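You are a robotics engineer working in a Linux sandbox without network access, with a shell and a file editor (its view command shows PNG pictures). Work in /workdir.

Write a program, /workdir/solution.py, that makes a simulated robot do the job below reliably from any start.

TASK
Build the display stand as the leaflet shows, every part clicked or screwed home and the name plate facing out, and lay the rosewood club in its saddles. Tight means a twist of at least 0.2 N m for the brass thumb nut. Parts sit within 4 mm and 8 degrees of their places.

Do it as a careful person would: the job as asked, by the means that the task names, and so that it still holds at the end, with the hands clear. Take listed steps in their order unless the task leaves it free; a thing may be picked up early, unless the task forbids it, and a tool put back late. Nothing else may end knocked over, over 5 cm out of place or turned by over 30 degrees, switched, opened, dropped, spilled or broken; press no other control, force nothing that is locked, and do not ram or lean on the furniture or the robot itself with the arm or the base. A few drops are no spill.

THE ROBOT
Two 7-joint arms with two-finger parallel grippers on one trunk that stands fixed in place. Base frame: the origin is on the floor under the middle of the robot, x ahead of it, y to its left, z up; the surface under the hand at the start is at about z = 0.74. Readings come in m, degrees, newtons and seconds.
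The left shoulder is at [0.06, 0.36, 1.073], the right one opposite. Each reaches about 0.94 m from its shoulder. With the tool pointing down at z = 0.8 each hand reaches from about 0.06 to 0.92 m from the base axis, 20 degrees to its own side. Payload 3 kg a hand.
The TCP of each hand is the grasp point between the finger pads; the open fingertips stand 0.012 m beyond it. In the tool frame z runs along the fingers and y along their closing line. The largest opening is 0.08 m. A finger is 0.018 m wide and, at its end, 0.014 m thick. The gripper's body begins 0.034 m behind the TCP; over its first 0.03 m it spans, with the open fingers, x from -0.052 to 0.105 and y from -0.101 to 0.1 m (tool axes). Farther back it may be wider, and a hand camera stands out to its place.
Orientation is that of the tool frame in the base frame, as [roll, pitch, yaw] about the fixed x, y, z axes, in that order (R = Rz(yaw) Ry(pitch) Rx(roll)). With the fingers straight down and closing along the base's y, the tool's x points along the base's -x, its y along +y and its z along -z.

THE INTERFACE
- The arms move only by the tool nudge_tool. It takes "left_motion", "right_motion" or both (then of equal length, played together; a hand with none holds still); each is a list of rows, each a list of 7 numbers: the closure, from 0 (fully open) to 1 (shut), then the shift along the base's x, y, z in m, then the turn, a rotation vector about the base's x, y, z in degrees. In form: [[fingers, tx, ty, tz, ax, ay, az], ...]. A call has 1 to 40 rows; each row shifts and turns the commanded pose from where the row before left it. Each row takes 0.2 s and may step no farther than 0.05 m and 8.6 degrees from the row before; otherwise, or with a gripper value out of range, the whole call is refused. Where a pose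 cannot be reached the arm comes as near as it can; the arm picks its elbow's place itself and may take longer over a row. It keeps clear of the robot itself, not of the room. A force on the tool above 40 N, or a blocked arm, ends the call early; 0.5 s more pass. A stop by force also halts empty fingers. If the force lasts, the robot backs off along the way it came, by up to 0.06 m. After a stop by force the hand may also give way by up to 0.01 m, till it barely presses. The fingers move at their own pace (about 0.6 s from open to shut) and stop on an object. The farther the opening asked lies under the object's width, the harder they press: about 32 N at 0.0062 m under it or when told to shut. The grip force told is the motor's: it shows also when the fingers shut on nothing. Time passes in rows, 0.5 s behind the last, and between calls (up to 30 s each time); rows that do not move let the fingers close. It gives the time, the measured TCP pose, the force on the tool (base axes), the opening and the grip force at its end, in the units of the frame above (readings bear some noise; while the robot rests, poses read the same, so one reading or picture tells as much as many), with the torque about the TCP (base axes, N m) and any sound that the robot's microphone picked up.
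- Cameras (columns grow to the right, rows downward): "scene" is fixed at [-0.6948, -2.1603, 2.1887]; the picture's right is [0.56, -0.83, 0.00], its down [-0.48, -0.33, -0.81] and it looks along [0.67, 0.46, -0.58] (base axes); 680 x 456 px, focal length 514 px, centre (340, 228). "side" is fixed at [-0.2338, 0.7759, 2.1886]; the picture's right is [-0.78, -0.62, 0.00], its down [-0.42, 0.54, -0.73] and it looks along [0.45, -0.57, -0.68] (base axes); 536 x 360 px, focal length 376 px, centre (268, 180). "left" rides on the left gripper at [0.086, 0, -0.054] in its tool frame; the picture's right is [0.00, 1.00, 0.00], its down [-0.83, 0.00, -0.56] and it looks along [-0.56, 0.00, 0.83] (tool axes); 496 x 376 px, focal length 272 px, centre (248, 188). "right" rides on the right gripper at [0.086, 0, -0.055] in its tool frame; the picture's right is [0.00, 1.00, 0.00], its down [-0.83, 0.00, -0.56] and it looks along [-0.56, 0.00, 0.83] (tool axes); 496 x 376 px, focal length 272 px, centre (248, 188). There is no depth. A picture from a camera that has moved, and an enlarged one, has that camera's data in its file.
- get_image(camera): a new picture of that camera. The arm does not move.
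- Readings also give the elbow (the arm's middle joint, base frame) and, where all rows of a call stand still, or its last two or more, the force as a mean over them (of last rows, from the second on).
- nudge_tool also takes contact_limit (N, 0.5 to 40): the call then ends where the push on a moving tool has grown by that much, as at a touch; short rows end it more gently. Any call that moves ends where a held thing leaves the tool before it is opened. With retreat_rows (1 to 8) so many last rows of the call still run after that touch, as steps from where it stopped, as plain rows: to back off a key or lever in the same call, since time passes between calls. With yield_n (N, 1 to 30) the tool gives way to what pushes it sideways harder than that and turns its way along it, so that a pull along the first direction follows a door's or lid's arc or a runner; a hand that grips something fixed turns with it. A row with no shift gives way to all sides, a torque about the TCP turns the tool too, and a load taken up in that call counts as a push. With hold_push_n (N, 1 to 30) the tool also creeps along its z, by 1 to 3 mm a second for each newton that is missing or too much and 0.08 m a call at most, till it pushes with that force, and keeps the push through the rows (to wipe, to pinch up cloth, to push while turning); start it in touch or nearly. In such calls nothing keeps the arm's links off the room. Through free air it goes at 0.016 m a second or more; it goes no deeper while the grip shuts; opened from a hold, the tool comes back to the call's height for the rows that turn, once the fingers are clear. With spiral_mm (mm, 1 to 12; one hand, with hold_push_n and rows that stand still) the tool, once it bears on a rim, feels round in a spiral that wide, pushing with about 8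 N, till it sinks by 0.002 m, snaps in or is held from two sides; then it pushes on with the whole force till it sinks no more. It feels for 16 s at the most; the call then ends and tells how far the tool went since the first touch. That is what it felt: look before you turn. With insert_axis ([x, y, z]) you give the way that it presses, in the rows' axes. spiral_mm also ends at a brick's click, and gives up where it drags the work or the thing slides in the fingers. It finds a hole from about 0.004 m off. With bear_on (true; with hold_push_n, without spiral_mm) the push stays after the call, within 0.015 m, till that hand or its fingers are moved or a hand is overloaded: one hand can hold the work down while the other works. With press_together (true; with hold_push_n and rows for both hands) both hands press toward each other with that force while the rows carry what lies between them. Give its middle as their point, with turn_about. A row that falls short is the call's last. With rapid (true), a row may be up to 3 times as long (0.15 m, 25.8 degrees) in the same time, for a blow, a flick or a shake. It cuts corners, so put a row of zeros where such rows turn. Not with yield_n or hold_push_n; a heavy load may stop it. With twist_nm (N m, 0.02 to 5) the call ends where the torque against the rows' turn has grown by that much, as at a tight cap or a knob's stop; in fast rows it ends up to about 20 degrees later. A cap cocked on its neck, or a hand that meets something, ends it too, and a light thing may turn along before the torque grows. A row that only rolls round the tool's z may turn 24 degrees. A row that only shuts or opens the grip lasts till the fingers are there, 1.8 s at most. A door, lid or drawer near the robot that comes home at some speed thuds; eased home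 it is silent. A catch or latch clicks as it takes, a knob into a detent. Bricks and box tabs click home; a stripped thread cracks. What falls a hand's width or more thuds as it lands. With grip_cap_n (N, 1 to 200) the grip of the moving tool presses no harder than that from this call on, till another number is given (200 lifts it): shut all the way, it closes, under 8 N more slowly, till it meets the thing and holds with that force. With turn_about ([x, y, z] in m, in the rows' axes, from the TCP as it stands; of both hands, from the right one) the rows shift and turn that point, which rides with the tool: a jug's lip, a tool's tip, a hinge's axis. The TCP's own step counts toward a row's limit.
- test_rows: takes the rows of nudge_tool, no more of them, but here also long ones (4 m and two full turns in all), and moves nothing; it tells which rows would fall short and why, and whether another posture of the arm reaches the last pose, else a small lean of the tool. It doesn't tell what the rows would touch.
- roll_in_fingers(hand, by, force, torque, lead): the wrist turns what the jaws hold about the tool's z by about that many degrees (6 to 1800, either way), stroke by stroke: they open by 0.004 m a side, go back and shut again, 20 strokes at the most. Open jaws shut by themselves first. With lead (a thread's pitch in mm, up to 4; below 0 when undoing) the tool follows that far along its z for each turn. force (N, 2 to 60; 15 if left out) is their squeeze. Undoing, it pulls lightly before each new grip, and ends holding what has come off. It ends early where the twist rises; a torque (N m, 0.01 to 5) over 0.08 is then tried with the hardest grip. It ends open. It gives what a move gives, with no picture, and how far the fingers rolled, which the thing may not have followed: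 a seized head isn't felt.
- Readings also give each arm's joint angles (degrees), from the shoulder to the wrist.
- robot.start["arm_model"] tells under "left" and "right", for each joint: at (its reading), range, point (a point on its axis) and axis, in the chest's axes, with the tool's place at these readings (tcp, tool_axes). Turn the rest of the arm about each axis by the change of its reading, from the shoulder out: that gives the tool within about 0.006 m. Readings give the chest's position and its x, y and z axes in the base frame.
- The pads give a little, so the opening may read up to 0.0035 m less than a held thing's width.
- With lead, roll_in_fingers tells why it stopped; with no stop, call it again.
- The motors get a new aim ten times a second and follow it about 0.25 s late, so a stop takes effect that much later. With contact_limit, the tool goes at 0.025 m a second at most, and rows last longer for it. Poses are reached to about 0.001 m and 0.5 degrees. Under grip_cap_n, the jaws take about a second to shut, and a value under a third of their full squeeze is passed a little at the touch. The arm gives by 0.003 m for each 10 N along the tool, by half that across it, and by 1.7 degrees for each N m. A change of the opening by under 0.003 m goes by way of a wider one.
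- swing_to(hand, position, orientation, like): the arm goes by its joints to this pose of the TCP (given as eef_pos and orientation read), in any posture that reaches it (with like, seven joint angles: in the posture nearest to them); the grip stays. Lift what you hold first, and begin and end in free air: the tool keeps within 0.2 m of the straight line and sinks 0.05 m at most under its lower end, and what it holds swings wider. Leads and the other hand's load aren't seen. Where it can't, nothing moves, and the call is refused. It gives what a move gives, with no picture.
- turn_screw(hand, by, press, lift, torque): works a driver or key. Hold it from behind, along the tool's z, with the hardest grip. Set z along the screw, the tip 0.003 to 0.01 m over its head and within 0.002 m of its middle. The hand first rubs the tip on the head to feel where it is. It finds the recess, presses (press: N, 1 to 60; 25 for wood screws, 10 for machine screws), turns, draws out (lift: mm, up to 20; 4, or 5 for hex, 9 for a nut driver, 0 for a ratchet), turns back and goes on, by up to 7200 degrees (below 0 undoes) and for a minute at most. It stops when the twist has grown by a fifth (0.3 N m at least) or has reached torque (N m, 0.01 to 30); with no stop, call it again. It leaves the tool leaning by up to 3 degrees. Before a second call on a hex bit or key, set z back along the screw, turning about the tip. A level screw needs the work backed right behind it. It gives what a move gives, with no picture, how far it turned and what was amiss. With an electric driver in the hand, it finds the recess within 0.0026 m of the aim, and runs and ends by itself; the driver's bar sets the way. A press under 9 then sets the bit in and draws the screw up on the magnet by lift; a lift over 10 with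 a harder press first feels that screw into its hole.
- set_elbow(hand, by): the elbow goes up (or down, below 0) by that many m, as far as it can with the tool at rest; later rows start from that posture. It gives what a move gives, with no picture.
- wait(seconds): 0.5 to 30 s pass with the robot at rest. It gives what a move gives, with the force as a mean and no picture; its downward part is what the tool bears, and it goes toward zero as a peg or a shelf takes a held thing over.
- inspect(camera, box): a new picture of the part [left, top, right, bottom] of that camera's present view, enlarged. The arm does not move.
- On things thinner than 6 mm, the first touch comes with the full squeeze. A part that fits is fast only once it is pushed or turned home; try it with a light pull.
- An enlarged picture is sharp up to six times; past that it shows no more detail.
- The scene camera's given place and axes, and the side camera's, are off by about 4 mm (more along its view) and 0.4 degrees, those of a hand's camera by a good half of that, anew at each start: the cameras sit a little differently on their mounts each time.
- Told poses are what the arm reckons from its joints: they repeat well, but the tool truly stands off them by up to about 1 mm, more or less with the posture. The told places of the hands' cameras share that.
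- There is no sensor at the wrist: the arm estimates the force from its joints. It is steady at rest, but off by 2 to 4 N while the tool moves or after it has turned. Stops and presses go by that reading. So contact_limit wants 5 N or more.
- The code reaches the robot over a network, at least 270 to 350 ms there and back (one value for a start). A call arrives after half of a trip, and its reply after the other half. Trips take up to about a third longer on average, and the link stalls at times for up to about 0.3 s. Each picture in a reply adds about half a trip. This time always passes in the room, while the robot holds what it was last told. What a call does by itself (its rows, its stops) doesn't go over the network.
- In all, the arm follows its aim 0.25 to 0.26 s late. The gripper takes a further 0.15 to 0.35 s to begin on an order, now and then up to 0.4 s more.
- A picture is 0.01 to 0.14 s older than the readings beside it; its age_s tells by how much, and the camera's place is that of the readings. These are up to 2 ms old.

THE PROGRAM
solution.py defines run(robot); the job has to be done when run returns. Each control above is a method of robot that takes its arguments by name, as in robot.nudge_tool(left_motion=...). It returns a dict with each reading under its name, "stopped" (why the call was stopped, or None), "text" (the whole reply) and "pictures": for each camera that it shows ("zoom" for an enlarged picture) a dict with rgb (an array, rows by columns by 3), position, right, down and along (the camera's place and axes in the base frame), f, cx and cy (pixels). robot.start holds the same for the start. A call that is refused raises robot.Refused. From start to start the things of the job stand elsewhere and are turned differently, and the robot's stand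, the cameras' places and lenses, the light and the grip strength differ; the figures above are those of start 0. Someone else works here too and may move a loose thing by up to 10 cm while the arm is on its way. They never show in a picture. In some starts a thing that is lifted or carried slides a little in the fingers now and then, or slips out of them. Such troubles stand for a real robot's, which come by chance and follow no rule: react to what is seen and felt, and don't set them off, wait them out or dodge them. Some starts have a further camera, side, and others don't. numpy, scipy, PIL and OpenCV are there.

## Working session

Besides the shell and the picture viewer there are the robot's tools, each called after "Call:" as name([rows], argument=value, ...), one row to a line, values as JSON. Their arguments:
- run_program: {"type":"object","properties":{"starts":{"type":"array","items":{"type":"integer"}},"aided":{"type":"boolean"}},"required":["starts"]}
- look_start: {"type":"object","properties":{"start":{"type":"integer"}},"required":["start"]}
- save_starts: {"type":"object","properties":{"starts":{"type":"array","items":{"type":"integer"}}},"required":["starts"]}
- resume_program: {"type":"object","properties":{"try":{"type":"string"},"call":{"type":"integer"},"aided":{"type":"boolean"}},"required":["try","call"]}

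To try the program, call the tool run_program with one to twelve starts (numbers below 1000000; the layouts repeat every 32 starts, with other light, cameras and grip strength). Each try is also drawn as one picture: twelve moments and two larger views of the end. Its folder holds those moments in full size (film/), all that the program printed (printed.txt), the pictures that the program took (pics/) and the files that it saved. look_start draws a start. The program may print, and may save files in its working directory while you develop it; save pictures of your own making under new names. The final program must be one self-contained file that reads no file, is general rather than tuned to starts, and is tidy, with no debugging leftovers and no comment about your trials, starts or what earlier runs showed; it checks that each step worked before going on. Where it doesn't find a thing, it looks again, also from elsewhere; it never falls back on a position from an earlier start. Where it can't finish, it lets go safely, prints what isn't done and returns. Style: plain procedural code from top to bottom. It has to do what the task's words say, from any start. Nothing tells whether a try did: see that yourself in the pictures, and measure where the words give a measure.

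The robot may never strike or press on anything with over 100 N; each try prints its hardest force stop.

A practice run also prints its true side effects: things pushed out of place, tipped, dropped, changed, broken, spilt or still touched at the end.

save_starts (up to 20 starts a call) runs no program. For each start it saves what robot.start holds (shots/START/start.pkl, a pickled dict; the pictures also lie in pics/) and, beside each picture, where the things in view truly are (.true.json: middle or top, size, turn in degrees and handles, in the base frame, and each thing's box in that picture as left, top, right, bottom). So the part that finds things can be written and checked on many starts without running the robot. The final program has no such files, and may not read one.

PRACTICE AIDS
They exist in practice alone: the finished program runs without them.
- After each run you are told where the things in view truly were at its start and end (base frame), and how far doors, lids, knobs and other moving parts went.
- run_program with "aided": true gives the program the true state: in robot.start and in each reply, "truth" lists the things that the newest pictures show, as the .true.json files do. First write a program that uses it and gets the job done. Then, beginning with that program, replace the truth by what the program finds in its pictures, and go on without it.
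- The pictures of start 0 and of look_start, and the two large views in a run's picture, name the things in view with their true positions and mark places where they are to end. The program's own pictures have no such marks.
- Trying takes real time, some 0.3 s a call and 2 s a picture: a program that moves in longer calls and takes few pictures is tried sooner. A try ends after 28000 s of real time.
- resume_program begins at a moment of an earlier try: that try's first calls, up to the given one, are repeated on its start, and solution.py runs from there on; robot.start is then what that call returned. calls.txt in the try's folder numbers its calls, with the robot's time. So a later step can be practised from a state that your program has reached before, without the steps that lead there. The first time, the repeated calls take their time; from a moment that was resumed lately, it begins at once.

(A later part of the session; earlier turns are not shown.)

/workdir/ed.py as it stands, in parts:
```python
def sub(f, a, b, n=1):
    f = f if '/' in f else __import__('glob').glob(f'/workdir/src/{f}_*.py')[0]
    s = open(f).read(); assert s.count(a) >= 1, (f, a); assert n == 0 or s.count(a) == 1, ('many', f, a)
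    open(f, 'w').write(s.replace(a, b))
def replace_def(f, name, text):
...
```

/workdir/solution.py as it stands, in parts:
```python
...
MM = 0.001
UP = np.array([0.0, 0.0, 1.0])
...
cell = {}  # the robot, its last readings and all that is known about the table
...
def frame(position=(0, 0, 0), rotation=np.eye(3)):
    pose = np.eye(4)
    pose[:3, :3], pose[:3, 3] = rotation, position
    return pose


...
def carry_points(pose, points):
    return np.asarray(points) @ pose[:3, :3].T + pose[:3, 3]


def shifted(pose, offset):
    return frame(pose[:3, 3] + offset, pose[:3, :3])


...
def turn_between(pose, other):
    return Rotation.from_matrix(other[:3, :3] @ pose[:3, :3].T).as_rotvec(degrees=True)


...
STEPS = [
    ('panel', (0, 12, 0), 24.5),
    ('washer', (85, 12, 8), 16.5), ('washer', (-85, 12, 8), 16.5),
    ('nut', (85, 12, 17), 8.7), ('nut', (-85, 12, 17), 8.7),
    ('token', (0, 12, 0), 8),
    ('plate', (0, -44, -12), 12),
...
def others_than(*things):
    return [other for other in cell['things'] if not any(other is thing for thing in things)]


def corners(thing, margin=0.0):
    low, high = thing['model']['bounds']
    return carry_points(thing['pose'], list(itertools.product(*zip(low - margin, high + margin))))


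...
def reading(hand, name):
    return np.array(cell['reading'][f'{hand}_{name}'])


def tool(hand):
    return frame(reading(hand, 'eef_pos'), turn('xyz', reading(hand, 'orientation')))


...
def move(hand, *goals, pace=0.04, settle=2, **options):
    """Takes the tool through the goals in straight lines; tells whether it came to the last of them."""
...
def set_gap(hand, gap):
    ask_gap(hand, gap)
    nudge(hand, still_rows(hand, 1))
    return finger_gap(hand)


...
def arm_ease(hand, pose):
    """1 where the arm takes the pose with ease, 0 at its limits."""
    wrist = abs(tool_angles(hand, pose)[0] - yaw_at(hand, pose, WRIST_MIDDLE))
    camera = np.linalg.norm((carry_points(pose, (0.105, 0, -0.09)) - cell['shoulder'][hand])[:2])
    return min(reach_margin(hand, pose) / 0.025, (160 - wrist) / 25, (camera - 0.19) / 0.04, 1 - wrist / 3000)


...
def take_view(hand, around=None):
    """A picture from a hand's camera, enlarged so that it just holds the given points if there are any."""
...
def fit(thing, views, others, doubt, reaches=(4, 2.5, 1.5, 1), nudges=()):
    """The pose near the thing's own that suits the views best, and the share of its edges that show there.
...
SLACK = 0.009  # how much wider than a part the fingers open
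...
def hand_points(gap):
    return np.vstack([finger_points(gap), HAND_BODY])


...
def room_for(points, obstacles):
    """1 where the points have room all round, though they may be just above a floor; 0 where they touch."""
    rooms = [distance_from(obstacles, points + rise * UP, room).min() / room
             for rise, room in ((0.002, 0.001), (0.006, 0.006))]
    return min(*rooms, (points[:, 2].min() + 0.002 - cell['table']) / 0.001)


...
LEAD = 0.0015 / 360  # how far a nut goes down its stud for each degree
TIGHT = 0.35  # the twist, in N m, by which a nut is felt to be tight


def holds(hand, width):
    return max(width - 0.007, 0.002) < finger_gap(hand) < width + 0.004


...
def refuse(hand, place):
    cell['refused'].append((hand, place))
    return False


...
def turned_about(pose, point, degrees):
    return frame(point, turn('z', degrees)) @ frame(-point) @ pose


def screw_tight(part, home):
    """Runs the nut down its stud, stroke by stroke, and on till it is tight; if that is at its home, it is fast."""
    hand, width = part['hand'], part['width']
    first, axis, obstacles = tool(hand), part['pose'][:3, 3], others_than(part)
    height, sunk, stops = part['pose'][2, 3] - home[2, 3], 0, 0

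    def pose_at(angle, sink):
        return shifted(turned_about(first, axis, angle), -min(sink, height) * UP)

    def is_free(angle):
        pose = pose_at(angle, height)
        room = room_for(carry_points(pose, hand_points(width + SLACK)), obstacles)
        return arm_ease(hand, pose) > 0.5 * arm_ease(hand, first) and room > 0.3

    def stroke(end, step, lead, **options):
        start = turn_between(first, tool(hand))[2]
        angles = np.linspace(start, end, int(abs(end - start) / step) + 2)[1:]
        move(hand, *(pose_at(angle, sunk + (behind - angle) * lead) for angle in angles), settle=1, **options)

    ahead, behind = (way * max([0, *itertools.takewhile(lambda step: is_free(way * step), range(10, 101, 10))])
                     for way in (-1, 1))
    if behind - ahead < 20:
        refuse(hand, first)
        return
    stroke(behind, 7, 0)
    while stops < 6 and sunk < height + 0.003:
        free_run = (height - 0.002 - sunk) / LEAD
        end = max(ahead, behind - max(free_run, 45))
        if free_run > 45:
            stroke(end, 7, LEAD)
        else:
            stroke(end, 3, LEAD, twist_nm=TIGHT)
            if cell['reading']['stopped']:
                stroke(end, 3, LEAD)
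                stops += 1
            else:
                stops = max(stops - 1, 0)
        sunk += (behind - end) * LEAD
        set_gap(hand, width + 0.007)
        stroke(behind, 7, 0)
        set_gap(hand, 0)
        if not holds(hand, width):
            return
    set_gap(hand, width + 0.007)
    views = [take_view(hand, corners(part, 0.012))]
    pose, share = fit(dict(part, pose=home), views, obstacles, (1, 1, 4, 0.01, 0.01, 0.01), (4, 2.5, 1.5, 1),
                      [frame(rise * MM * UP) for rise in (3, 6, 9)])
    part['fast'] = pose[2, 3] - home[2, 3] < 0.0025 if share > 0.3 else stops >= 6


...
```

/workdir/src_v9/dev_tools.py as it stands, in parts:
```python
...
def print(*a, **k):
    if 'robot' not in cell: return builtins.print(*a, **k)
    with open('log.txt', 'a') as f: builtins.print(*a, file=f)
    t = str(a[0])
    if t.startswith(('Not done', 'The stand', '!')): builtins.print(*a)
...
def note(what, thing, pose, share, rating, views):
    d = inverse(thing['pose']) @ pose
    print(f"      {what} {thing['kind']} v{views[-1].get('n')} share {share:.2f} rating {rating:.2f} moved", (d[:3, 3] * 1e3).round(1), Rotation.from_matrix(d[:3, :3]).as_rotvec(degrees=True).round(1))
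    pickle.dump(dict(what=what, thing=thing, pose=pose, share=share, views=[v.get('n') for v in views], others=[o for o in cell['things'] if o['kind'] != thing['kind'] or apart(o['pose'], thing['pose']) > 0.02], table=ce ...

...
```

View /workdir/m.png

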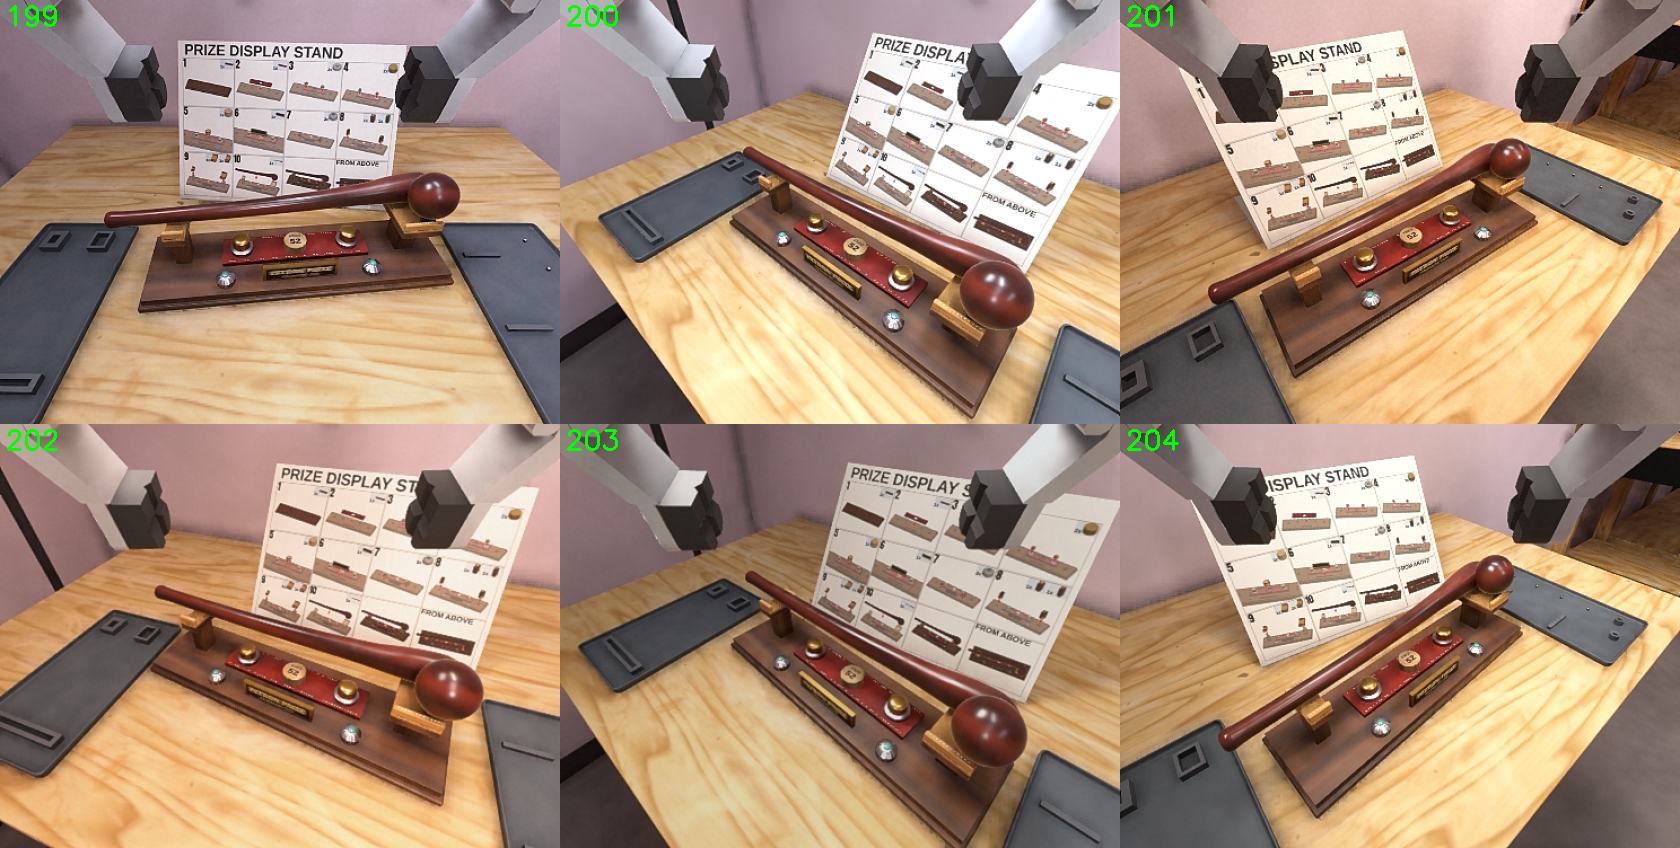

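View /workdir/m2.png

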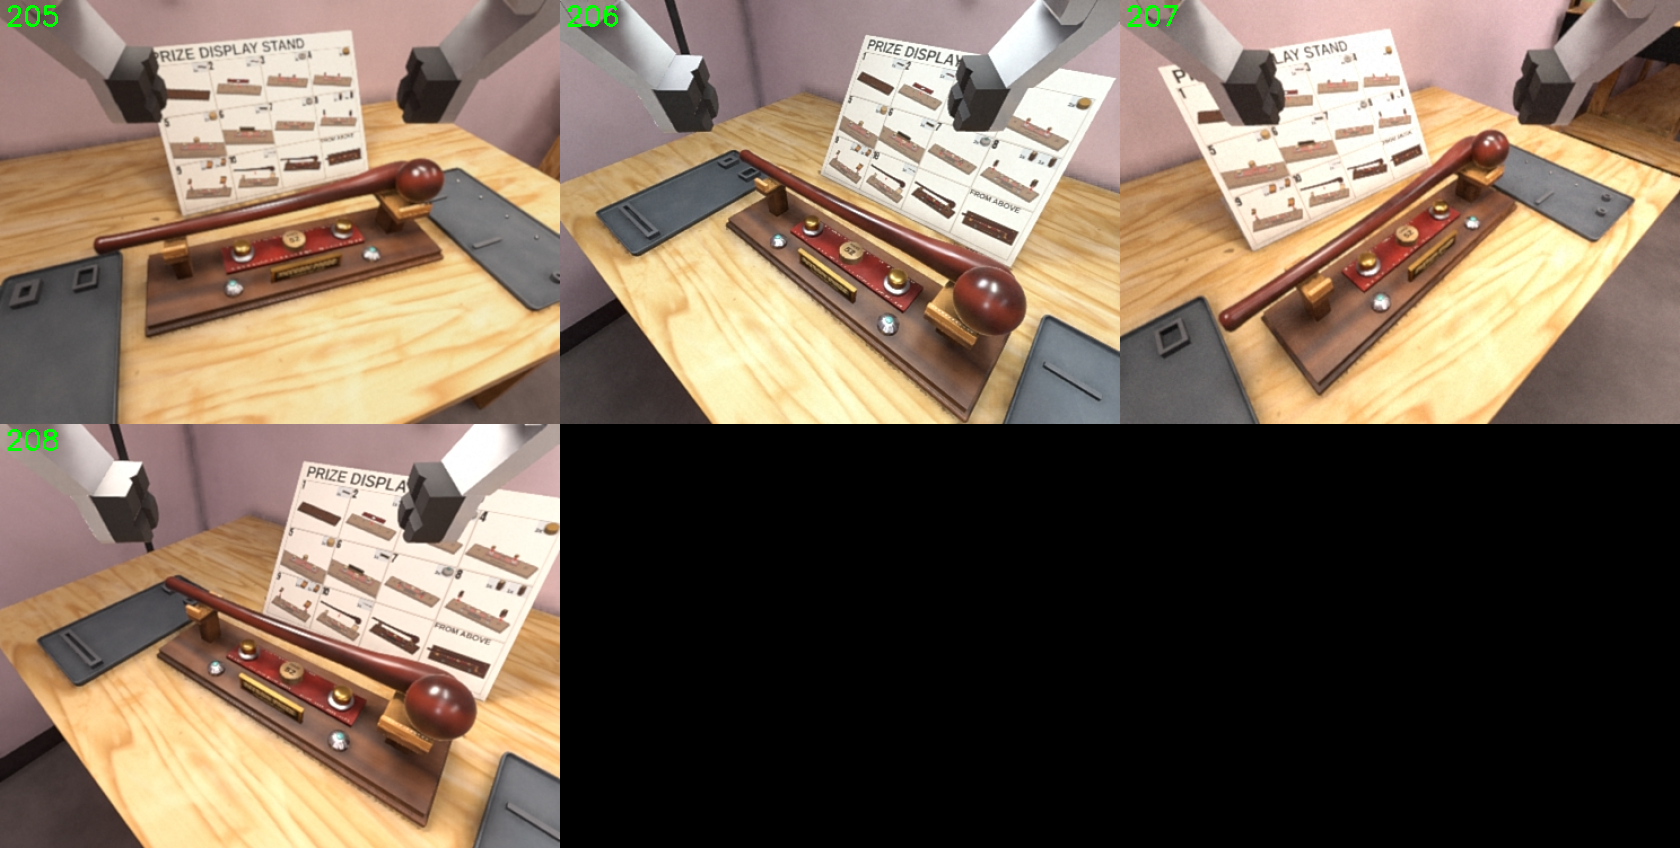

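```bash
cd /workdir && cat t39.py; python t39.py 046_start202 046_start205 046_start204 046_start207 2>&1 | cut -c1-1200 | head -20
```

```text
import sys,re,glob,json
for r in sys.argv[1:]:
    L=[l.split() for l in open(f'runs/{r}/calls.txt')]
    fs=sorted(glob.glob(f'runs/{r}/pics/*.json'),key=lambda f:int(f.split('/')[-1].split('_')[0])); fs=[f for f in fs if not f.split('/')[-1].startswith('000')]
    s=''.join(l[3][0] for l in L); print(r,len(fs),s.count('i')+s.count('g'))
    cuts=[0]+[m.start() for m in re.finditer(r'(?<!t)t',s)]+[len(s)]
    for a,b in zip(cuts,cuts[1:]):
        k=s[:a].count('i')+s[:a].count('g')
        print('  ',a+1,L[a][1],fs[min(k,len(fs)-1)].split('/')[-1][:3],re.sub(r'n{4,}',lambda m:f'n{len(m.group())}',s[a:b]))
046_start202 179 179
   1 4.1 008 nsnnniniingngngngngngnnniniingngngngngngngngngnngngngns
   56 135.4 075 ttninin5gngin5gi
   78 181.1 101 ttninin5gngin5gi
   100 224.5 126 ttninin5gngin6gi
   123 271.8 152 ttninin4gngin114inng
   255 629.8 299 ttninin5in5
   272 670.6 318 ttninin4gngin106gngngngngngngngngngnngngngngngngngngngnninini
   437 1118.0 492 ttninin43inng
   490 1233.0 547 ttninin5gngin5gininini
   518 1290.5 576 ttninin4gngin8gnininins
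   549 1361.5 608 ttninin6inini
   566 1402.2 625 ttninin5gngin5g
   587 1446.8 647 ttninin5in5
   604 1489.3 664 ttninin4gngin5g
   624 1530.9 685 ttninin4gngin5g
   644 1570.9 705 ttninin5gngin5g
   665 1616.5 727 ttninin4gngin5g
   685 1660.8 747 ttninin5gngin5gnsniiiniiiniiinininin
   727 1762.9 791 ttninin4gngin4gniiiniiiniiinnininins
```

```bash
cd /workdir && grep -n "^SLACK" src/*.py; sed -n '/^def finger_points/,/^def from_tall/p' src/f_planning.py; sed -n 18,36p src/dev_tools.py | cut -c1-260; sed -n 104,126p src/dev_tools.py | cut -c1-220; cat ed.py | head -20; diff -rq src src_v9
```

```text
src/f_planning.py:8:SLACK = 0.009  # how much wider than a part the fingers open
def finger_points(gap):
    finger = FINGER + (0, gap / 2, 0)
    return np.vstack([finger, finger * (1, -1, 1)])


def hand_points(gap):
    return np.vstack([finger_points(gap), HAND_BODY])


def hand_as_thing(pose, gap):
    boxes = [np.array(box[:2]) for box in BODY_BOXES]
    boxes += [(np.array(box[:2]) + (0, gap / 2 / MM, 0)) * (1, side, 1) for box in FINGER_BOXES for side in (-1, 1)]
    solids = [np.r_[box.mean(0), np.ptp(box, axis=0) / 2, 0, 0] * MM for box in boxes]
    return dict(kind='hand', model=bare_shape(solids), pose=pose)


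def room_for(points, obstacles):
    """1 where the points have room all round, though they may be just above a floor; 0 where they touch."""
    rooms = [distance_from(obstacles, points + rise * UP, room).min() / room
             for rise, room in ((0.002, 0.001), (0.006, 0.006))]
    return min(*rooms, (points[:, 2].min() + 0.002 - cell['table']) / 0.001)


def from_tall_things(pose):
class Spy:
    def __init__(self, robot): self.robot, self.start, self.Refused = robot, robot.start, robot.Refused; self.n = 0
    def __getattr__(self, name):
        def call(**k):
            self.n += 1
            r = getattr(self.robot, name)(**k)
            if r.get('truth') and r.get('pictures'): cell['last truth'] = r['truth']; watch(r['truth'])
            return r
        return call
real_run = run
def trace(name, arguments, reply):
    cell['calls'] = cell.get('calls', 0) + 1
    opts = {k: v for k, v in arguments.items() if 'motion' not in k}
    h = arguments.get('hand') or ('left' if 'left_motion' in arguments else 'right')
    known = ('eef_pos', 'orientation', 'ft_force', 'mean force', 'wrist_torque', 'finger_gap', 'grasp_force', 'joint angles', 'elbow', 'chest position', 'chest axes', 'time_s', 'truth', 'stops so far', 'head pan, tilt')
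    extra = [l for l in reply['text'].split('\n') if l.strip() and not l.split(':')[0].endswith(known) and 'joints allow' not in l]
    extra = ' '.join(extra).replace('the force on the tool changed by as much as was asked', 'TOUCH').replace("; the commanded pose now lies on the row's line, as far along as the tool got", '').replace('; the commanded pose is now the measured one', '')
    if VERBOSE[0] > 1 or (VERBOSE[0] and (extra or reply['stopped']) and 'twist_nm' not in opts):
        print('   ', f"#{cell['robot'].n}", round(reply['time_s'], 1), time.strftime('%M:%S'), name[:5], h[0], ' '.join(f'{k[:6]}={np.round(v, 3) if k != "hand" else ""}' for k, v in opts.items()), (reading(h, 'eef_pos') * 1e3).round(1), 'F', reading(h, 'ft_fo
def add_lamp():
    top = cell['table top']; cell['beside'] = [make_thing('lamp', frame((top[..., 0].min() + 0.42, top[..., 1].max() + 0.042, cell['table'])))]
def judge(robot):
    T = []
    for cam in ('scene', 'side', 'left', 'right'):
        try: r = robot.get_image(camera=cam)
        except robot.Refused: continue
        for t in r.get('truth') or []:
            if 'yaw' in t and not any(o['name'] == t['name'] and np.abs(np.subtract(o['centre'], t['centre'])).max() < 0.003 for o in T): T.append(t)
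    P = [t for t in T if t['name'] == 'walnut plinth']
    if not P: return
    into = inverse(frame([*P[0]['centre'][:2], P[0]['foot_top_z'][0] + 0.024], turn('z', P[0]['yaw']))); out = []
    for kind, foot, _ in ALL_STEPS:
        want = np.array(foot) * MM + SHAPES[kind]['bounds'].mean(0)
        c = [(np.linalg.norm(carry_points(into, t['centre']) - want), t) for t in T if NAMES.get(t['name'], t['name']) == kind]
        if not c: out.append(kind + ' unseen'); continue
        d, t = min(c, key=lambda e: e[0]); per = SHAPES[kind]['period']
        spin = wrap(t['yaw'] - P[0]['yaw'], per) if per else 0
        if d > 0.0028 or t['tilt'] > 3 or abs(spin) > 3: out.append(f"{kind} off {((carry_points(into, t['centre']) - want) * 1e3).round(1)} tilt {t['tilt']} spin {spin}")
    print('! JUDGE', out)
ALL_STEPS = list(STEPS)
def run(robot):
    real_run(Spy(robot)); judge(robot)
def sub(f, a, b, n=1):
    f = f if '/' in f else __import__('glob').glob(f'/workdir/src/{f}_*.py')[0]
    s = open(f).read(); assert s.count(a) >= 1, (f, a); assert n == 0 or s.count(a) == 1, ('many', f, a)
    open(f, 'w').write(s.replace(a, b))
def replace_def(f, name, text):
    import re
    f = f if '/' in f else __import__('glob').glob(f'/workdir/src/{f}_*.py')[0]
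    s = open(f).read()
    m = re.search(r'^def ' + name + r'\(.*?(?=^\S|\Z)', s[s.index('def ' + name + '('):] if False else s, re.S | re.M)
    start = m.start(); rest = s[start:]
    m2 = re.search(r'\n\n\n(?=\S)', rest); end = start + (m2.start() if m2 else len(rest))
    open(f, 'w').write(s[:start] + text.strip('\n') + (s[end:] if m2 else '\n'))
```

```bash
cd /workdir && python - <<'E'
from ed import *
sub('h', "TIGHT = 0.35  # the twist, in N m, by which a nut is felt to be tight\n",
 "TIGHT = 0.35  # the twist, in N m, by which a nut is felt to be tight\nSHORT_STROKE = 30  # in so short a turn a tight nut can't roll off the pads that slip round it\n")
replace_def('h', 'screw_tight', '''
def screw_tight(part, home):
    """Runs the nut down its stud, stroke by stroke, and on till it is tight; if that is at its home, it is fast.

    The last strokes are short, and each grips across the one before, which keeps the nut in the middle of the pads.
    """
    hand, width = part['hand'], part['width']
    first, axis, obstacles = tool(hand), part['pose'][:3, 3], others_than(part)
    height, sunk, stops = part['pose'][2, 3] - home[2, 3], 0, 0

    def pose_at(angle, sink):
        return shifted(turned_about(first, axis, angle), -min(sink, height) * UP)

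    def is_free(angle):
        pose = pose_at(angle, height)
        room = room_for(carry_points(pose, hand_points(width + 2 * SLACK)), obstacles)
        return arm_ease(hand, pose) > 0.5 * arm_ease(hand, first) and room > 0.3

    def stroke(end, step, lead, **options):
        now = turn_between(first, tool(hand))[2]
        angles = np.linspace(now, end, int(abs(end - now) / step) + 2)[1:]
        move(hand, *(pose_at(angle, sunk + (start - angle) * lead) for angle in angles), settle=1, **options)

    def free_run():
        return (height - 0.002 - sunk) / LEAD

    ahead, behind = (way * max([0, *itertools.takewhile(lambda step: is_free(way * step), range(10, 101, 10))])
                     for way in (-1, 1))
    print('    strokes', ahead, behind, round(height * 1e3, 1))  # DEV
    start, starts = behind, np.arange(ahead + SHORT_STROKE, behind + 1, 10)
    if not len(starts):
        refuse(hand, first)
        return
    stroke(start, 7, 0)
    while stops < 6 and sunk < height + 0.003:
        end = max(ahead, start - max(free_run(), SHORT_STROKE))
        if free_run() > SHORT_STROKE:
            stroke(end, 7, LEAD)
        else:
            stroke(end, 3, LEAD, twist_nm=TIGHT)
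            if cell['reading']['stopped']:
                stroke(end, 3, LEAD)
                stops += 1
            else:
                stops = max(stops - 1, 0)
        sunk += (start - end) * LEAD
        print('      stroke', round(start - end), 'sum', round(sunk / LEAD), stops, reading(hand, 'wrist_torque')[2], 'from', start, true_nut(hand, axis) if sunk / LEAD > 1750 or stops or height < 0.003 else '')  # DEV
        start = behind if free_run() > SHORT_STROKE else starts[np.abs(np.sin(np.radians(starts - end))).argmax()]
        set_gap(hand, width + 2 * SLACK)
        stroke(start, 7, 0)
        set_gap(hand, 0)
        if not holds(hand, width):
            return
    set_gap(hand, width + 0.007)
    views = [take_view(hand, corners(part, 0.012))]
    pose, share = fit(dict(part, pose=home), views, obstacles, (1, 1, 4, 0.01, 0.01, 0.01), (4, 2.5, 1.5, 1),
                      [frame(rise * MM * UP) for rise in (3, 6, 9)])
    note('screwed', dict(part, pose=home), pose, share, share, views)  # DEV
    part['fast'] = pose[2, 3] - home[2, 3] < 0.0025 if share > 0.3 else stops >= 6
''')
open('src/dev_tools.py','a').write('''
def true_nut(hand, axis):
    T = cell['robot'].get_image(camera=hand).get('truth') or []
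    n = [t for t in T if 'nut' in t['name'] and np.linalg.norm((np.array(t['centre']) - axis)[:2]) < 0.04]
    p = [t for t in T if 'plinth' in t['name']]
    return f"off {((np.array(n[0]['centre']) - axis)[:2] * 1e3).round()} yaw {n[0]['yaw'] - p[0]['yaw'] if p else None}" if n else 'unseen'
''')
open('x_five.py','w').write('del STEPS[5:]\n')
E
python build.py dev x_five.py && python -c "import ast;ast.parse(open('/workdir/solution.py').read())"
```

```text
(no output)
```

Call:
run_program(starts=[202,204,205,207,186,187,193,183], aided=true)

```text
start 202: the program ran to its end; ended at 1927 s after 804 calls; force stops 4, the hardest at 40 N; side effects: none; picture: runs/047_start202/film.png
truly, at the start (base frame, m): walnut plinth middle [0.719, 0.043, 0.764], turned -95.0 degrees; red leather panel middle [0.683, -0.28, 0.755], turned 0.0 degrees; wooden token middle [0.587, 0.342, 0.755], turned -13.0 degrees; silver washer middle [0.757, -0.469, 0.744], turned 157.0 degrees; name plate middle [0.542, 0.39, 0.764], turned -90.0 degrees; silver washer middle [0.851, -0.457, 0.744], turned -140.0 degrees; rosewood club middle [0.54, 0.037, 0.774], turned -89.0 degrees; slim pillar middle [0.752, 0.569, 0.777], turned 25.0 degrees; brass thumb nut middle [0.694, -0.391, 0.752], turned -57.0 degrees; brass thumb nut middle [0.65, -0.443, 0.748], turned -167.0 degrees; silver concho middle [0.512, -0.454, 0.753], turned 116.0 degrees; stout pillar middle [0.811, 0.538, 0.777], turned -106.0 degrees; silver concho middle [0.602, -0.342, 0.757], turned -35.0 degrees; large saddle middle [0.673, 0.358, 0.756], turned -90.0 degrees; brass tray middle [0.658, -0.322, 0.747], turned -90.0 degrees; pillar tray middle [0.657, 0.39, 0.748], turned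 -90.0 degrees
truly, at the end (base frame, m): walnut plinth middle [0.719, 0.044, 0.764], turned -95.0 degrees; red leather panel middle [0.731, 0.043, 0.768], turned 85.0 degrees; wooden token middle [0.588, 0.354, 0.755], turned -14.0 degrees; name plate middle [0.544, 0.402, 0.764], turned -90.0 degrees; silver washer middle [0.738, 0.127, 0.776], turned -145.0 degrees; rosewood club middle [0.555, 0.092, 0.774], turned -116.0 degrees; slim pillar middle [0.752, 0.569, 0.777], turned 25.0 degrees; brass thumb nut middle [0.522, -0.511, 0.748], turned -105.0 degrees; silver concho middle [0.512, -0.454, 0.753], turned 116.0 degrees; stout pillar middle [0.811, 0.538, 0.777], turned -106.0 degrees; small saddle middle [0.896, 0.386, 0.752], turned 168.0 degrees; silver concho middle [0.602, -0.342, 0.757], turned -35.0 degrees; large saddle middle [0.674, 0.369, 0.756], turned -91.0 degrees
! SLIPPED nut 309 [ 0.5226 -0.5115  0.781 ] 0.0
! examine nut [ 0.5225 -0.5104] (array([ 0.5235, -0.5119,  0.7408]), 0)
Not done: nut
! JUDGE ['nut off [170.2   0.5   0. ] tilt 0 spin 0', 'token off [-297.4 -169.5  -20. ] tilt 0 spin 81.0', 'plate off [-341.4 -161.5   -8. ] tilt 0 spin 5.0', 'concho off [284.7 -40.9 -10.6] tilt 0 spin 0', 'concho off [504.7 -40.9 -10.6] tilt 0 spin 0', 'slim pillar off [-350.9  -24.9  -12. ] tilt 0 spin -60.0', 'stout pillar off [-675.1   36.6  -12. ] tilt 0 spin -11.0', 'small saddle off [-181.1  134.5  -79.2] tilt 0 spin 83.0', 'large saddle off [-494.8  -85.2  -75.2] tilt 0 spin 4.0', 'club off [ -10.8 -175.8  -91.1] tilt 0 spin -21.0']

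start 204: the program ran to its end; ended at 1506 s after 641 calls; force stops 9, the hardest at 40 N; side effects: prize club on the floor; picture: runs/047_start204/film.png
truly, at the start (base frame, m): walnut plinth middle [0.71, -0.005, 0.764], turned -89.0 degrees; red leather panel middle [0.683, -0.33, 0.755], turned 0.0 degrees; wooden token middle [0.671, 0.506, 0.751], turned -35.0 degrees; silver washer middle [0.645, -0.512, 0.744], turned -71.0 degrees; name plate middle [0.543, 0.352, 0.764], turned -90.0 degrees; silver washer middle [0.797, -0.506, 0.744], turned -65.0 degrees; rosewood club middle [0.543, -0.014, 0.774], turned -88.0 degrees; slim pillar middle [0.844, 0.501, 0.777], turned 55.0 degrees; brass thumb nut middle [0.548, -0.506, 0.748], turned 129.0 degrees; brass thumb nut middle [0.857, -0.301, 0.748], turned -153.0 degrees; silver concho middle [0.487, -0.504, 0.753], turned -169.0 degrees; stout pillar middle [0.773, 0.317, 0.782], turned -90.0 degrees; small saddle middle [0.683, 0.402, 0.756], turned -90.0 degrees; silver concho middle [0.731, -0.423, 0.757], turned -4.0 degrees; large saddle middle [0.673, 0.32, 0.756], turned -90.0 degrees; brass tray middle [0.658, -0.372, 0.747], turned -90.0 degrees
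truly, at the end (base frame, m): walnut plinth middle [0.712, -0.004, 0.764], turned -89.0 degrees; red leather panel middle [0.724, -0.004, 0.768], turned 91.0 degrees; wooden token middle [0.671, 0.506, 0.751], turned -35.0 degrees; name plate middle [0.546, 0.379, 0.764], turned -95.0 degrees; silver washer middle [0.723, 0.08, 0.776], turned -20.0 degrees; rosewood club middle [0.373, -0.335, 0.034], turned 96.0 degrees; slim pillar middle [0.844, 0.501, 0.777], turned 55.0 degrees; brass thumb nut middle [0.722, 0.081, 0.789], turned 97.0 degrees; silver concho middle [0.487, -0.504, 0.753], turned -169.0 degrees; stout pillar middle [0.772, 0.324, 0.782], turned -95.0 degrees; small saddle middle [0.69, 0.417, 0.756], turned -95.0 degrees; large saddle middle [0.673, 0.336, 0.756], turned -95.0 degrees
truly, parts that move: brown carton back bottom flap turns from 90 (shut) to 0 (open) degrees: 0 at the start, 0 to 0 on the way, 0 at the end; brown carton front bottom flap turns from 90 (shut) to 0 (open) degrees: 0 at the start, 0 to 0 on the way, 0 at the end; brown carton left bottom flap turns from 90 (shut) to 0 (open) degrees: 0 at the start, 0 to 0 on the way, 0 at the end
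The stand is built and the club is on it.
! JUDGE ['token off [-510.6  -44.1  -24. ] tilt 0 spin 54.0', 'plate off [-385.8 -115.3   -8. ] tilt 0 spin -6.0', 'concho off [ 386.  -191.7  -14.6] tilt 0 spin 0', 'concho off [ 606.  -191.7  -14.6] tilt 0 spin 0', 'slim pillar off [-327.6  128.8  -12. ] tilt 0 spin -36.0', 'stout pillar off [-501.9   53.7   -7. ] tilt 0 spin -6.0', 'small saddle off [-246.3  -26.6  -75.2] tilt 0 spin -6.0', 'large saddle off [-515.6  -45.1  -75.2] tilt 0 spin -6.0', 'club off [ 347.8 -352.9 -831.1] tilt 0 spin -175.0']

start 205: the program ran to its end; ended at 1547 s after 659 calls; force stops 0; side effects: stand concho on the floor; prize club on the floor; picture: runs/047_start205/film.png
truly, at the start (base frame, m): walnut plinth middle [0.813, 0.146, 0.764], turned -91.0 degrees; red leather panel middle [0.786, -0.178, 0.755], turned 0.0 degrees; wooden token middle [0.875, 0.637, 0.751], turned -156.0 degrees; silver washer middle [0.687, -0.384, 0.744], turned -53.0 degrees; name plate middle [0.643, 0.502, 0.764], turned -90.0 degrees; silver washer middle [0.763, -0.342, 0.744], turned 70.0 degrees; rosewood club middle [0.658, 0.14, 0.774], turned -90.0 degrees; slim pillar middle [0.694, 0.479, 0.781], turned 95.0 degrees; brass thumb nut middle [0.579, -0.127, 0.748], turned 69.0 degrees; brass thumb nut middle [0.618, -0.191, 0.752], turned -48.0 degrees; silver concho middle [0.571, 0.003, 0.753], turned 33.0 degrees; stout pillar middle [0.934, 0.218, 0.777], turned -16.0 degrees; small saddle middle [0.639, 0.629, 0.752], turned -87.0 degrees; silver concho middle [0.562, -0.241, 0.753], turned -176.0 degrees; large saddle middle [0.773, 0.47, 0.756], turned -90.0 degrees; brass tray middle [0.761, -0.22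, 0.747], turned -90.0 degrees
truly, at the end (base frame, m): walnut plinth middle [0.815, 0.146, 0.764], turned -91.0 degrees; red leather panel middle [0.828, 0.145, 0.768], turned -91.0 degrees; wooden token middle [0.875, 0.637, 0.751], turned -156.0 degrees; silver washer middle [0.829, 0.23, 0.776], turned -12.0 degrees; name plate middle [0.643, 0.502, 0.764], turned -90.0 degrees; rosewood club middle [0.635, -0.104, 0.072], turned 122.0 degrees; slim pillar middle [0.694, 0.479, 0.781], turned 95.0 degrees; brass thumb nut middle [0.829, 0.23, 0.789], turned -61.0 degrees; silver concho middle [0.325, 0.085, 0.012], turned 14.0 degrees; stout pillar middle [0.934, 0.218, 0.777], turned -16.0 degrees; small saddle middle [0.639, 0.629, 0.752], turned -87.0 degrees; silver concho middle [0.562, -0.241, 0.753], turned -176.0 degrees; large saddle middle [0.773, 0.47, 0.756], turned -90.0 degrees
The stand is built and the club is on it.
! JUDGE ['token off [-492.    39.4  -24. ] tilt 0 spin -65.0', 'plate off [-352.9 -134.2   -8. ] tilt 0 spin 1.0', 'concho off [ 281.4 -204.2  -14.6] tilt 0 spin 0', 'concho off [ 501.4 -204.2  -14.6] tilt 0 spin 0', 'slim pillar off [-155.8 -138.8   -8. ] tilt 0 spin 6.0', 'stout pillar off [-249.1  105.7  -12. ] tilt 0 spin 75.0', 'small saddle off [-304.9 -196.4  -79.2] tilt 0 spin 4.0', 'large saddle off [-498.2  -59.6  -75.2] tilt 0 spin 1.0', 'club off [ 275.9 -183.8 -793.1] tilt 12 spin -147.0']

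start 207: the program ran to its end; ended at 1171 s after 493 calls; force stops 0; side effects: none; picture: runs/047_start207/film.png
truly, at the start (base frame, m): walnut plinth middle [0.601, 0.133, 0.764], turned -87.0 degrees; red leather panel middle [0.583, -0.18, 0.755], turned 0.0 degrees; wooden token middle [0.612, 0.677, 0.751], turned -27.0 degrees; silver washer middle [0.813, -0.144, 0.744], turned 71.0 degrees; name plate middle [0.443, 0.502, 0.764], turned -90.0 degrees; silver washer middle [0.751, -0.284, 0.744], turned 138.0 degrees; rosewood club middle [0.458, 0.14, 0.774], turned -90.0 degrees; slim pillar middle [0.478, 0.575, 0.781], turned -88.0 degrees; brass thumb nut middle [0.715, -0.056, 0.748], turned 33.0 degrees; brass thumb nut middle [0.372, -0.246, 0.748], turned 137.0 degrees; silver concho middle [0.352, -0.147, 0.753], turned 45.0 degrees; stout pillar middle [0.673, 0.467, 0.782], turned -90.0 degrees; small saddle middle [0.718, 0.649, 0.752], turned -127.0 degrees; silver concho middle [0.368, -0.049, 0.753], turned 129.0 degrees; large saddle middle [0.573, 0.47, 0.756], turned -90.0 degrees; brass tray middle [0.558, -0.222, 0.747], turned -90.0 degrees
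truly, at the end (base frame, m): walnut plinth middle [0.6, 0.133, 0.764], turned -87.0 degrees; red leather panel middle [0.612, 0.134, 0.768], turned 93.0 degrees; wooden token middle [0.612, 0.677, 0.751], turned -27.0 degrees; silver washer middle [0.608, 0.218, 0.776], turned 88.0 degrees; name plate middle [0.443, 0.511, 0.764], turned -92.0 degrees; rosewood club middle [0.452, 0.176, 0.774], turned -89.0 degrees; slim pillar middle [0.481, 0.584, 0.781], turned -90.0 degrees; brass thumb nut middle [0.617, 0.049, 0.789], turned -107.0 degrees; brass thumb nut middle [0.607, 0.219, 0.789], turned 95.0 degrees; silver concho middle [0.352, -0.147, 0.753], turned 45.0 degrees; stout pillar middle [0.672, 0.469, 0.782], turned -92.0 degrees; small saddle middle [0.718, 0.649, 0.752], turned -127.0 degrees; silver concho middle [0.368, -0.049, 0.753], turned 129.0 degrees; large saddle middle [0.573, 0.476, 0.756], turned -92.0 degrees; pillar tray middle [0.559, 0.508, 0.748], turned -92.0 degrees
The stand is built and the club is on it.
! JUDGE ['token off [-542.6   28.5  -24. ] tilt 0 spin 60.0', 'plate off [-385.7  -93.    -8. ] tilt 0 spin -5.0', 'concho off [  59.6 -199.2  -14.6] tilt 0 spin 0', 'concho off [ 279.6 -199.2  -14.6] tilt 0 spin 0', 'slim pillar off [-281.6 -107.2   -8. ] tilt 0 spin -3.0', 'stout pillar off [-506.8   77.5   -7. ] tilt 0 spin -5.0', 'small saddle off [-334.1  132.8  -79.2] tilt 0 spin -40.0', 'large saddle off [-518.9  -21.   -75.2] tilt 0 spin -5.0', 'club off [ -27.9 -153.7  -91.1] tilt 0 spin -2.0']

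start 186: the program ran to its end; ended at 1221 s after 510 calls; force stops 0; side effects: prize club on the floor; picture: runs/047_start186/film.png
truly, at the start (base frame, m): walnut plinth middle [0.655, 0.092, 0.764], turned -87.0 degrees; red leather panel middle [0.633, -0.23, 0.755], turned 0.0 degrees; wooden token middle [0.684, 0.583, 0.751], turned -127.0 degrees; silver washer middle [0.48, -0.39, 0.744], turned -166.0 degrees; name plate middle [0.493, 0.452, 0.764], turned -90.0 degrees; silver washer middle [0.561, -0.403, 0.744], turned 6.0 degrees; rosewood club middle [0.504, 0.085, 0.774], turned -90.0 degrees; slim pillar middle [0.537, 0.564, 0.777], turned 22.0 degrees; brass thumb nut middle [0.709, -0.336, 0.752], turned 148.0 degrees; brass thumb nut middle [0.675, -0.424, 0.748], turned -95.0 degrees; stout pillar middle [0.425, 0.505, 0.778], turned 72.0 degrees; small saddle middle [0.845, 0.546, 0.752], turned 84.0 degrees; silver concho middle [0.47, -0.445, 0.753], turned -86.0 degrees; large saddle middle [0.623, 0.42, 0.756], turned -90.0 degrees; brass tray middle [0.608, -0.272, 0.747], turned -90.0 degrees; leaflet middle [0.906, 0.098, 0.873], turned -86.0 degrees
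truly, at the end (base frame, m): walnut plinth middle [0.656, 0.092, 0.764], turned -87.0 degrees; red leather panel middle [0.668, 0.093, 0.768], turned 93.0 degrees; wooden token middle [0.691, 0.604, 0.751], turned -116.0 degrees; silver washer middle [0.664, 0.178, 0.776], turned 167.0 degrees; name plate middle [0.509, 0.548, 0.764], turned -106.0 degrees; rosewood club middle [-0.018, 0.347, 0.014], turned -16.0 degrees; slim pillar middle [0.559, 0.638, 0.777], turned -16.0 degrees; brass thumb nut middle [0.664, 0.178, 0.789], turned 22.0 degrees; stout pillar middle [0.429, 0.508, 0.777], turned 79.0 degrees; small saddle middle [0.845, 0.546, 0.752], turned 84.0 degrees; silver concho middle [0.462, -0.451, 0.752], turned -77.0 degrees; large saddle middle [0.625, 0.482, 0.756], turned -106.0 degrees; pillar tray middle [0.62, 0.518, 0.748], turned -106.0 degrees
truly, parts that move: brown carton left bottom flap turns from 90 (shut) to 0 (open) degrees: 0 at the start, 0 to 0 on the way, 0 at the end
The stand is built and the club is on it.
! JUDGE ['token off [-509.5   49.7  -24. ] tilt 0 spin -29.0', 'plate off [-463.1  -78.9   -8. ] tilt 0 spin -19.0', 'concho off [ 422.1 -180.2  -15.6] tilt 43 spin 0', 'concho off [ 642.1 -180.2  -15.6] tilt 43 spin 0', 'slim pillar off [-375.3  -80.3  -12. ] tilt 0 spin 71.0', 'stout pillar off [-602.3 -216.9  -12. ] tilt 0 spin -14.0', 'small saddle off [-268.5  200.5  -79.2] tilt 0 spin -9.0', 'large saddle off [-566.1  -22.5  -75.2] tilt 0 spin -19.0', 'club off [-267.2 -667.9 -851.1] tilt 146 spin 71.0']

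start 187: the program ran to its end; ended at 1361 s after 563 calls; force stops 1, the hardest at 40 N; side effects: stand concho on the floor; prize club on the floor; picture: runs/047_start187/film.png
truly, at the start (base frame, m): walnut plinth middle [0.672, 0.109, 0.764], turned -91.0 degrees; red leather panel middle [0.633, -0.23, 0.755], turned 0.0 degrees; wooden token middle [0.708, 0.589, 0.751], turned -125.0 degrees; silver washer middle [0.814, -0.209, 0.744], turned -35.0 degrees; name plate middle [0.493, 0.452, 0.764], turned -90.0 degrees; silver washer middle [0.657, -0.426, 0.744], turned -43.0 degrees; rosewood club middle [0.5, 0.083, 0.774], turned -90.0 degrees; slim pillar middle [0.723, 0.497, 0.782], turned -90.0 degrees; brass thumb nut middle [0.828, -0.417, 0.748], turned -140.0 degrees; silver concho middle [0.42, -0.114, 0.753], turned 9.0 degrees; stout pillar middle [0.87, 0.388, 0.777], turned -1.0 degrees; small saddle middle [0.631, 0.611, 0.752], turned 175.0 degrees; silver concho middle [0.641, -0.294, 0.757], turned -33.0 degrees; large saddle middle [0.623, 0.42, 0.756], turned -90.0 degrees; brass tray middle [0.608, -0.272, 0.747], turned -90.0 degrees; pillar tray middle [0.608, 0.452, 0.748], turned -90.0 degrees
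truly, at the end (base frame, m): walnut plinth middle [0.673, 0.111, 0.764], turned -91.0 degrees; red leather panel middle [0.685, 0.112, 0.768], turned 89.0 degrees; wooden token middle [0.708, 0.589, 0.751], turned -125.0 degrees; silver washer middle [0.685, 0.196, 0.776], turned -39.0 degrees; name plate middle [0.493, 0.453, 0.764], turned -90.0 degrees; rosewood club middle [0.219, 0.329, 0.014], turned -63.0 degrees; slim pillar middle [0.723, 0.497, 0.782], turned -90.0 degrees; brass thumb nut middle [0.686, 0.196, 0.789], turned 170.0 degrees; brass thumb nut middle [0.684, 0.026, 0.789], turned -173.0 degrees; stout pillar middle [0.87, 0.388, 0.777], turned -1.0 degrees; small saddle middle [0.631, 0.611, 0.752], turned 175.0 degrees; silver concho middle [0.641, -0.294, 0.757], turned -33.0 degrees; large saddle middle [0.623, 0.421, 0.756], turned -90.0 degrees; pillar tray middle [0.608, 0.453, 0.748], turned -90.0 degrees
! SLIPPED panel 64 [ 0.6677 -0.1657  0.8   ] 0.0
! examine panel [ 0.6683 -0.1653] (array([ 0.6521, -0.1936,  0.7516]), 2)
The stand is built and the club is on it.
! JUDGE ['token off [-478.5   14.7  -24. ] tilt 0 spin -34.0', 'plate off [-338.8 -141.9   -8. ] tilt 0 spin 1.0', 'concho off [295.5  17.1 -10.6] tilt 0 spin 0', 'concho off [515.5  17.1 -10.6] tilt 0 spin 0', 'slim pillar off [-211.8   31.3   -7. ] tilt 0 spin 1.0', 'stout pillar off [-455.4  180.1  -12. ] tilt 0 spin -90.0', 'small saddle off [-324.2  -62.7  -79.2] tilt 0 spin 86.0', 'large saddle off [-484.1  -67.4  -75.2] tilt 0 spin 1.0', 'club off [-187.3 -465.9 -851.1] tilt 146 spin 28.0']

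start 193: the program ran to its end; ended at 1629 s after 682 calls; force stops 0; side effects: none; picture: runs/047_start193/film.png
truly, at the start (base frame, m): walnut plinth middle [0.718, -0.06, 0.764], turned -90.0 degrees; red leather panel middle [0.683, -0.38, 0.755], turned 0.0 degrees; wooden token middle [0.474, 0.31, 0.751], turned 36.0 degrees; silver washer middle [0.824, -0.311, 0.744], turned -105.0 degrees; name plate middle [0.541, 0.319, 0.764], turned -94.0 degrees; silver washer middle [0.808, -0.563, 0.744], turned -49.0 degrees; rosewood club middle [0.546, -0.067, 0.774], turned -90.0 degrees; slim pillar middle [0.883, 0.23, 0.777], turned -24.0 degrees; brass thumb nut middle [0.465, -0.234, 0.748], turned -122.0 degrees; brass thumb nut middle [0.464, -0.483, 0.748], turned 97.0 degrees; silver concho middle [0.519, -0.574, 0.753], turned -151.0 degrees; stout pillar middle [0.825, 0.147, 0.777], turned 88.0 degrees; small saddle middle [0.653, 0.444, 0.752], turned -79.0 degrees; silver concho middle [0.872, -0.419, 0.753], turned 65.0 degrees; large saddle middle [0.668, 0.279, 0.756], turned -94.0 degrees; brass tray middle [0.658, -0.422, 0.747], turned -90.0 degrees
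truly, at the end (base frame, m): walnut plinth middle [0.72, -0.059, 0.764], turned -90.0 degrees; red leather panel middle [0.733, -0.06, 0.768], turned 90.0 degrees; wooden token middle [0.474, 0.31, 0.751], turned 36.0 degrees; silver washer middle [0.732, -0.144, 0.776], turned -78.0 degrees; name plate middle [0.542, 0.326, 0.764], turned -94.0 degrees; silver washer middle [0.733, 0.026, 0.776], turned -6.0 degrees; rosewood club middle [0.617, -0.015, 0.774], turned -93.0 degrees; slim pillar middle [0.883, 0.23, 0.777], turned -24.0 degrees; brass thumb nut middle [0.732, 0.026, 0.789], turned 107.0 degrees; brass thumb nut middle [0.732, -0.144, 0.789], turned -35.0 degrees; silver concho middle [0.519, -0.574, 0.753], turned -151.0 degrees; stout pillar middle [0.825, 0.147, 0.777], turned 88.0 degrees; small saddle middle [0.653, 0.444, 0.752], turned -79.0 degrees; silver concho middle [0.872, -0.419, 0.753], turned 65.0 degrees; large saddle middle [0.669, 0.285, 0.756], turned -94.0 degrees; brass tray middle [0.658, -0.422, 0.747], turned -90.0 degrees
! examine nut [ 0.4649 -0.2342] (array([ 0.4649, -0.2344,  0.7411]), 0)
! examine nut [ 0.4648 -0.2347] (array([ 0.4651, -0.2345,  0.7408]), 0)
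! examine nut [ 0.4653 -0.2329] (array([ 0.465 , -0.2343,  0.741 ]), 0)
The stand is built and the club is on it.
! JUDGE ['token off [-369. -258.  -24.] tilt 0 spin 126.0', 'plate off [-385. -134.   -8.] tilt 0 spin -4.0', 'concho off [250.  194.  -14.6] tilt 0 spin 0', 'concho off [470.  194.  -14.6] tilt 0 spin 0', 'slim pillar off [-114.  151.  -12.] tilt 0 spin 66.0', 'stout pillar off [-381.   93.  -12.] tilt 0 spin -2.0', 'small saddle off [-328.   -79.   -79.2] tilt 0 spin 11.0', 'large saddle off [-519.   -63.   -75.2] tilt 0 spin -4.0', 'club off [ -21.3 -111.2  -91.1] tilt 0 spin -3.0']

start 183: the program ran to its end; ended at 1945 s after 814 calls; force stops 2, the hardest at 40 N; side effects: none; picture: runs/047_start183/film.png
truly, at the start (base frame, m): walnut plinth middle [0.668, -0.01, 0.764], turned -90.0 degrees; red leather panel middle [0.633, -0.33, 0.755], turned 0.0 degrees; wooden token middle [0.422, 0.197, 0.751], turned -43.0 degrees; silver washer middle [0.511, -0.524, 0.744], turned 53.0 degrees; name plate middle [0.493, 0.352, 0.764], turned -90.0 degrees; silver washer middle [0.785, -0.258, 0.744], turned -12.0 degrees; rosewood club middle [0.508, -0.01, 0.774], turned -90.0 degrees; slim pillar middle [0.533, 0.369, 0.781], turned 125.0 degrees; brass thumb nut middle [0.425, -0.153, 0.748], turned 127.0 degrees; brass thumb nut middle [0.475, -0.305, 0.752], turned 156.0 degrees; silver concho middle [0.426, -0.244, 0.753], turned -52.0 degrees; stout pillar middle [0.786, 0.184, 0.777], turned -13.0 degrees; small saddle middle [0.774, 0.47, 0.752], turned 91.0 degrees; silver concho middle [0.726, -0.489, 0.753], turned -166.0 degrees; large saddle middle [0.623, 0.32, 0.756], turned -90.0 degrees; pillar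 tray middle [0.608, 0.352, 0.748], turned -90.0 degrees
truly, at the end (base frame, m): walnut plinth middle [0.675, -0.011, 0.764], turned -89.0 degrees; red leather panel middle [0.687, -0.01, 0.768], turned 91.0 degrees; wooden token middle [0.422, 0.197, 0.751], turned -43.0 degrees; name plate middle [0.493, 0.352, 0.764], turned -90.0 degrees; silver washer middle [0.685, 0.074, 0.776], turned -13.0 degrees; rosewood club middle [0.588, -0.283, 0.776], turned -77.0 degrees; slim pillar middle [0.533, 0.369, 0.781], turned 125.0 degrees; brass thumb nut middle [0.688, -0.095, 0.789], turned -40.0 degrees; brass thumb nut middle [0.685, 0.075, 0.789], turned 46.0 degrees; stout pillar middle [0.786, 0.184, 0.777], turned -13.0 degrees; small saddle middle [0.774, 0.47, 0.752], turned 91.0 degrees; silver concho middle [0.766, -0.615, 0.754], turned 124.0 degrees; large saddle middle [0.623, 0.32, 0.756], turned -90.0 degrees; brass tray middle [0.651, -0.551, 0.747], turned -67.0 degrees; pillar tray middle [0.608, 0.352, 0.748], turned -90.0 degrees
! examine nut [ 0.4756 -0.3052] None
! examine nut [ 0.4956 -0.5526] (array([ 0.4948, -0.5519,  0.7453]), 0)
! examine nut [ 0.5013 -0.5556] (array([ 0.4995, -0.5542,  0.7453]), 0)
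! examine nut [ 0.4702 -0.4333] (array([ 0.47  , -0.4334,  0.7413]), 0)
The stand is built and the club is on it.
! JUDGE ['washer off [-169.8   -0.5   -0.4] tilt 0 spin 0', 'token off [-212.4 -261.3  -24. ] tilt 0 spin 46.0', 'plate off [-366.1 -131.6   -8. ] tilt 0 spin -1.0', 'concho off [495.5 122.4 -13.6] tilt 0 spin 0', 'concho off [715.5 122.4 -13.6] tilt 0 spin 0', 'slim pillar off [-207.4 -147.3   -8. ] tilt 0 spin 34.0', 'stout pillar off [-368.   102.4  -12. ] tilt 0 spin 76.0', 'small saddle off [-304.2   95.4  -79.2] tilt 0 spin 0.0', 'large saddle off [-506.9  -58.2  -75.2] tilt 0 spin -1.0', 'club off [293.2 -99.9 -89.1] tilt 16 spin 12.0']
```

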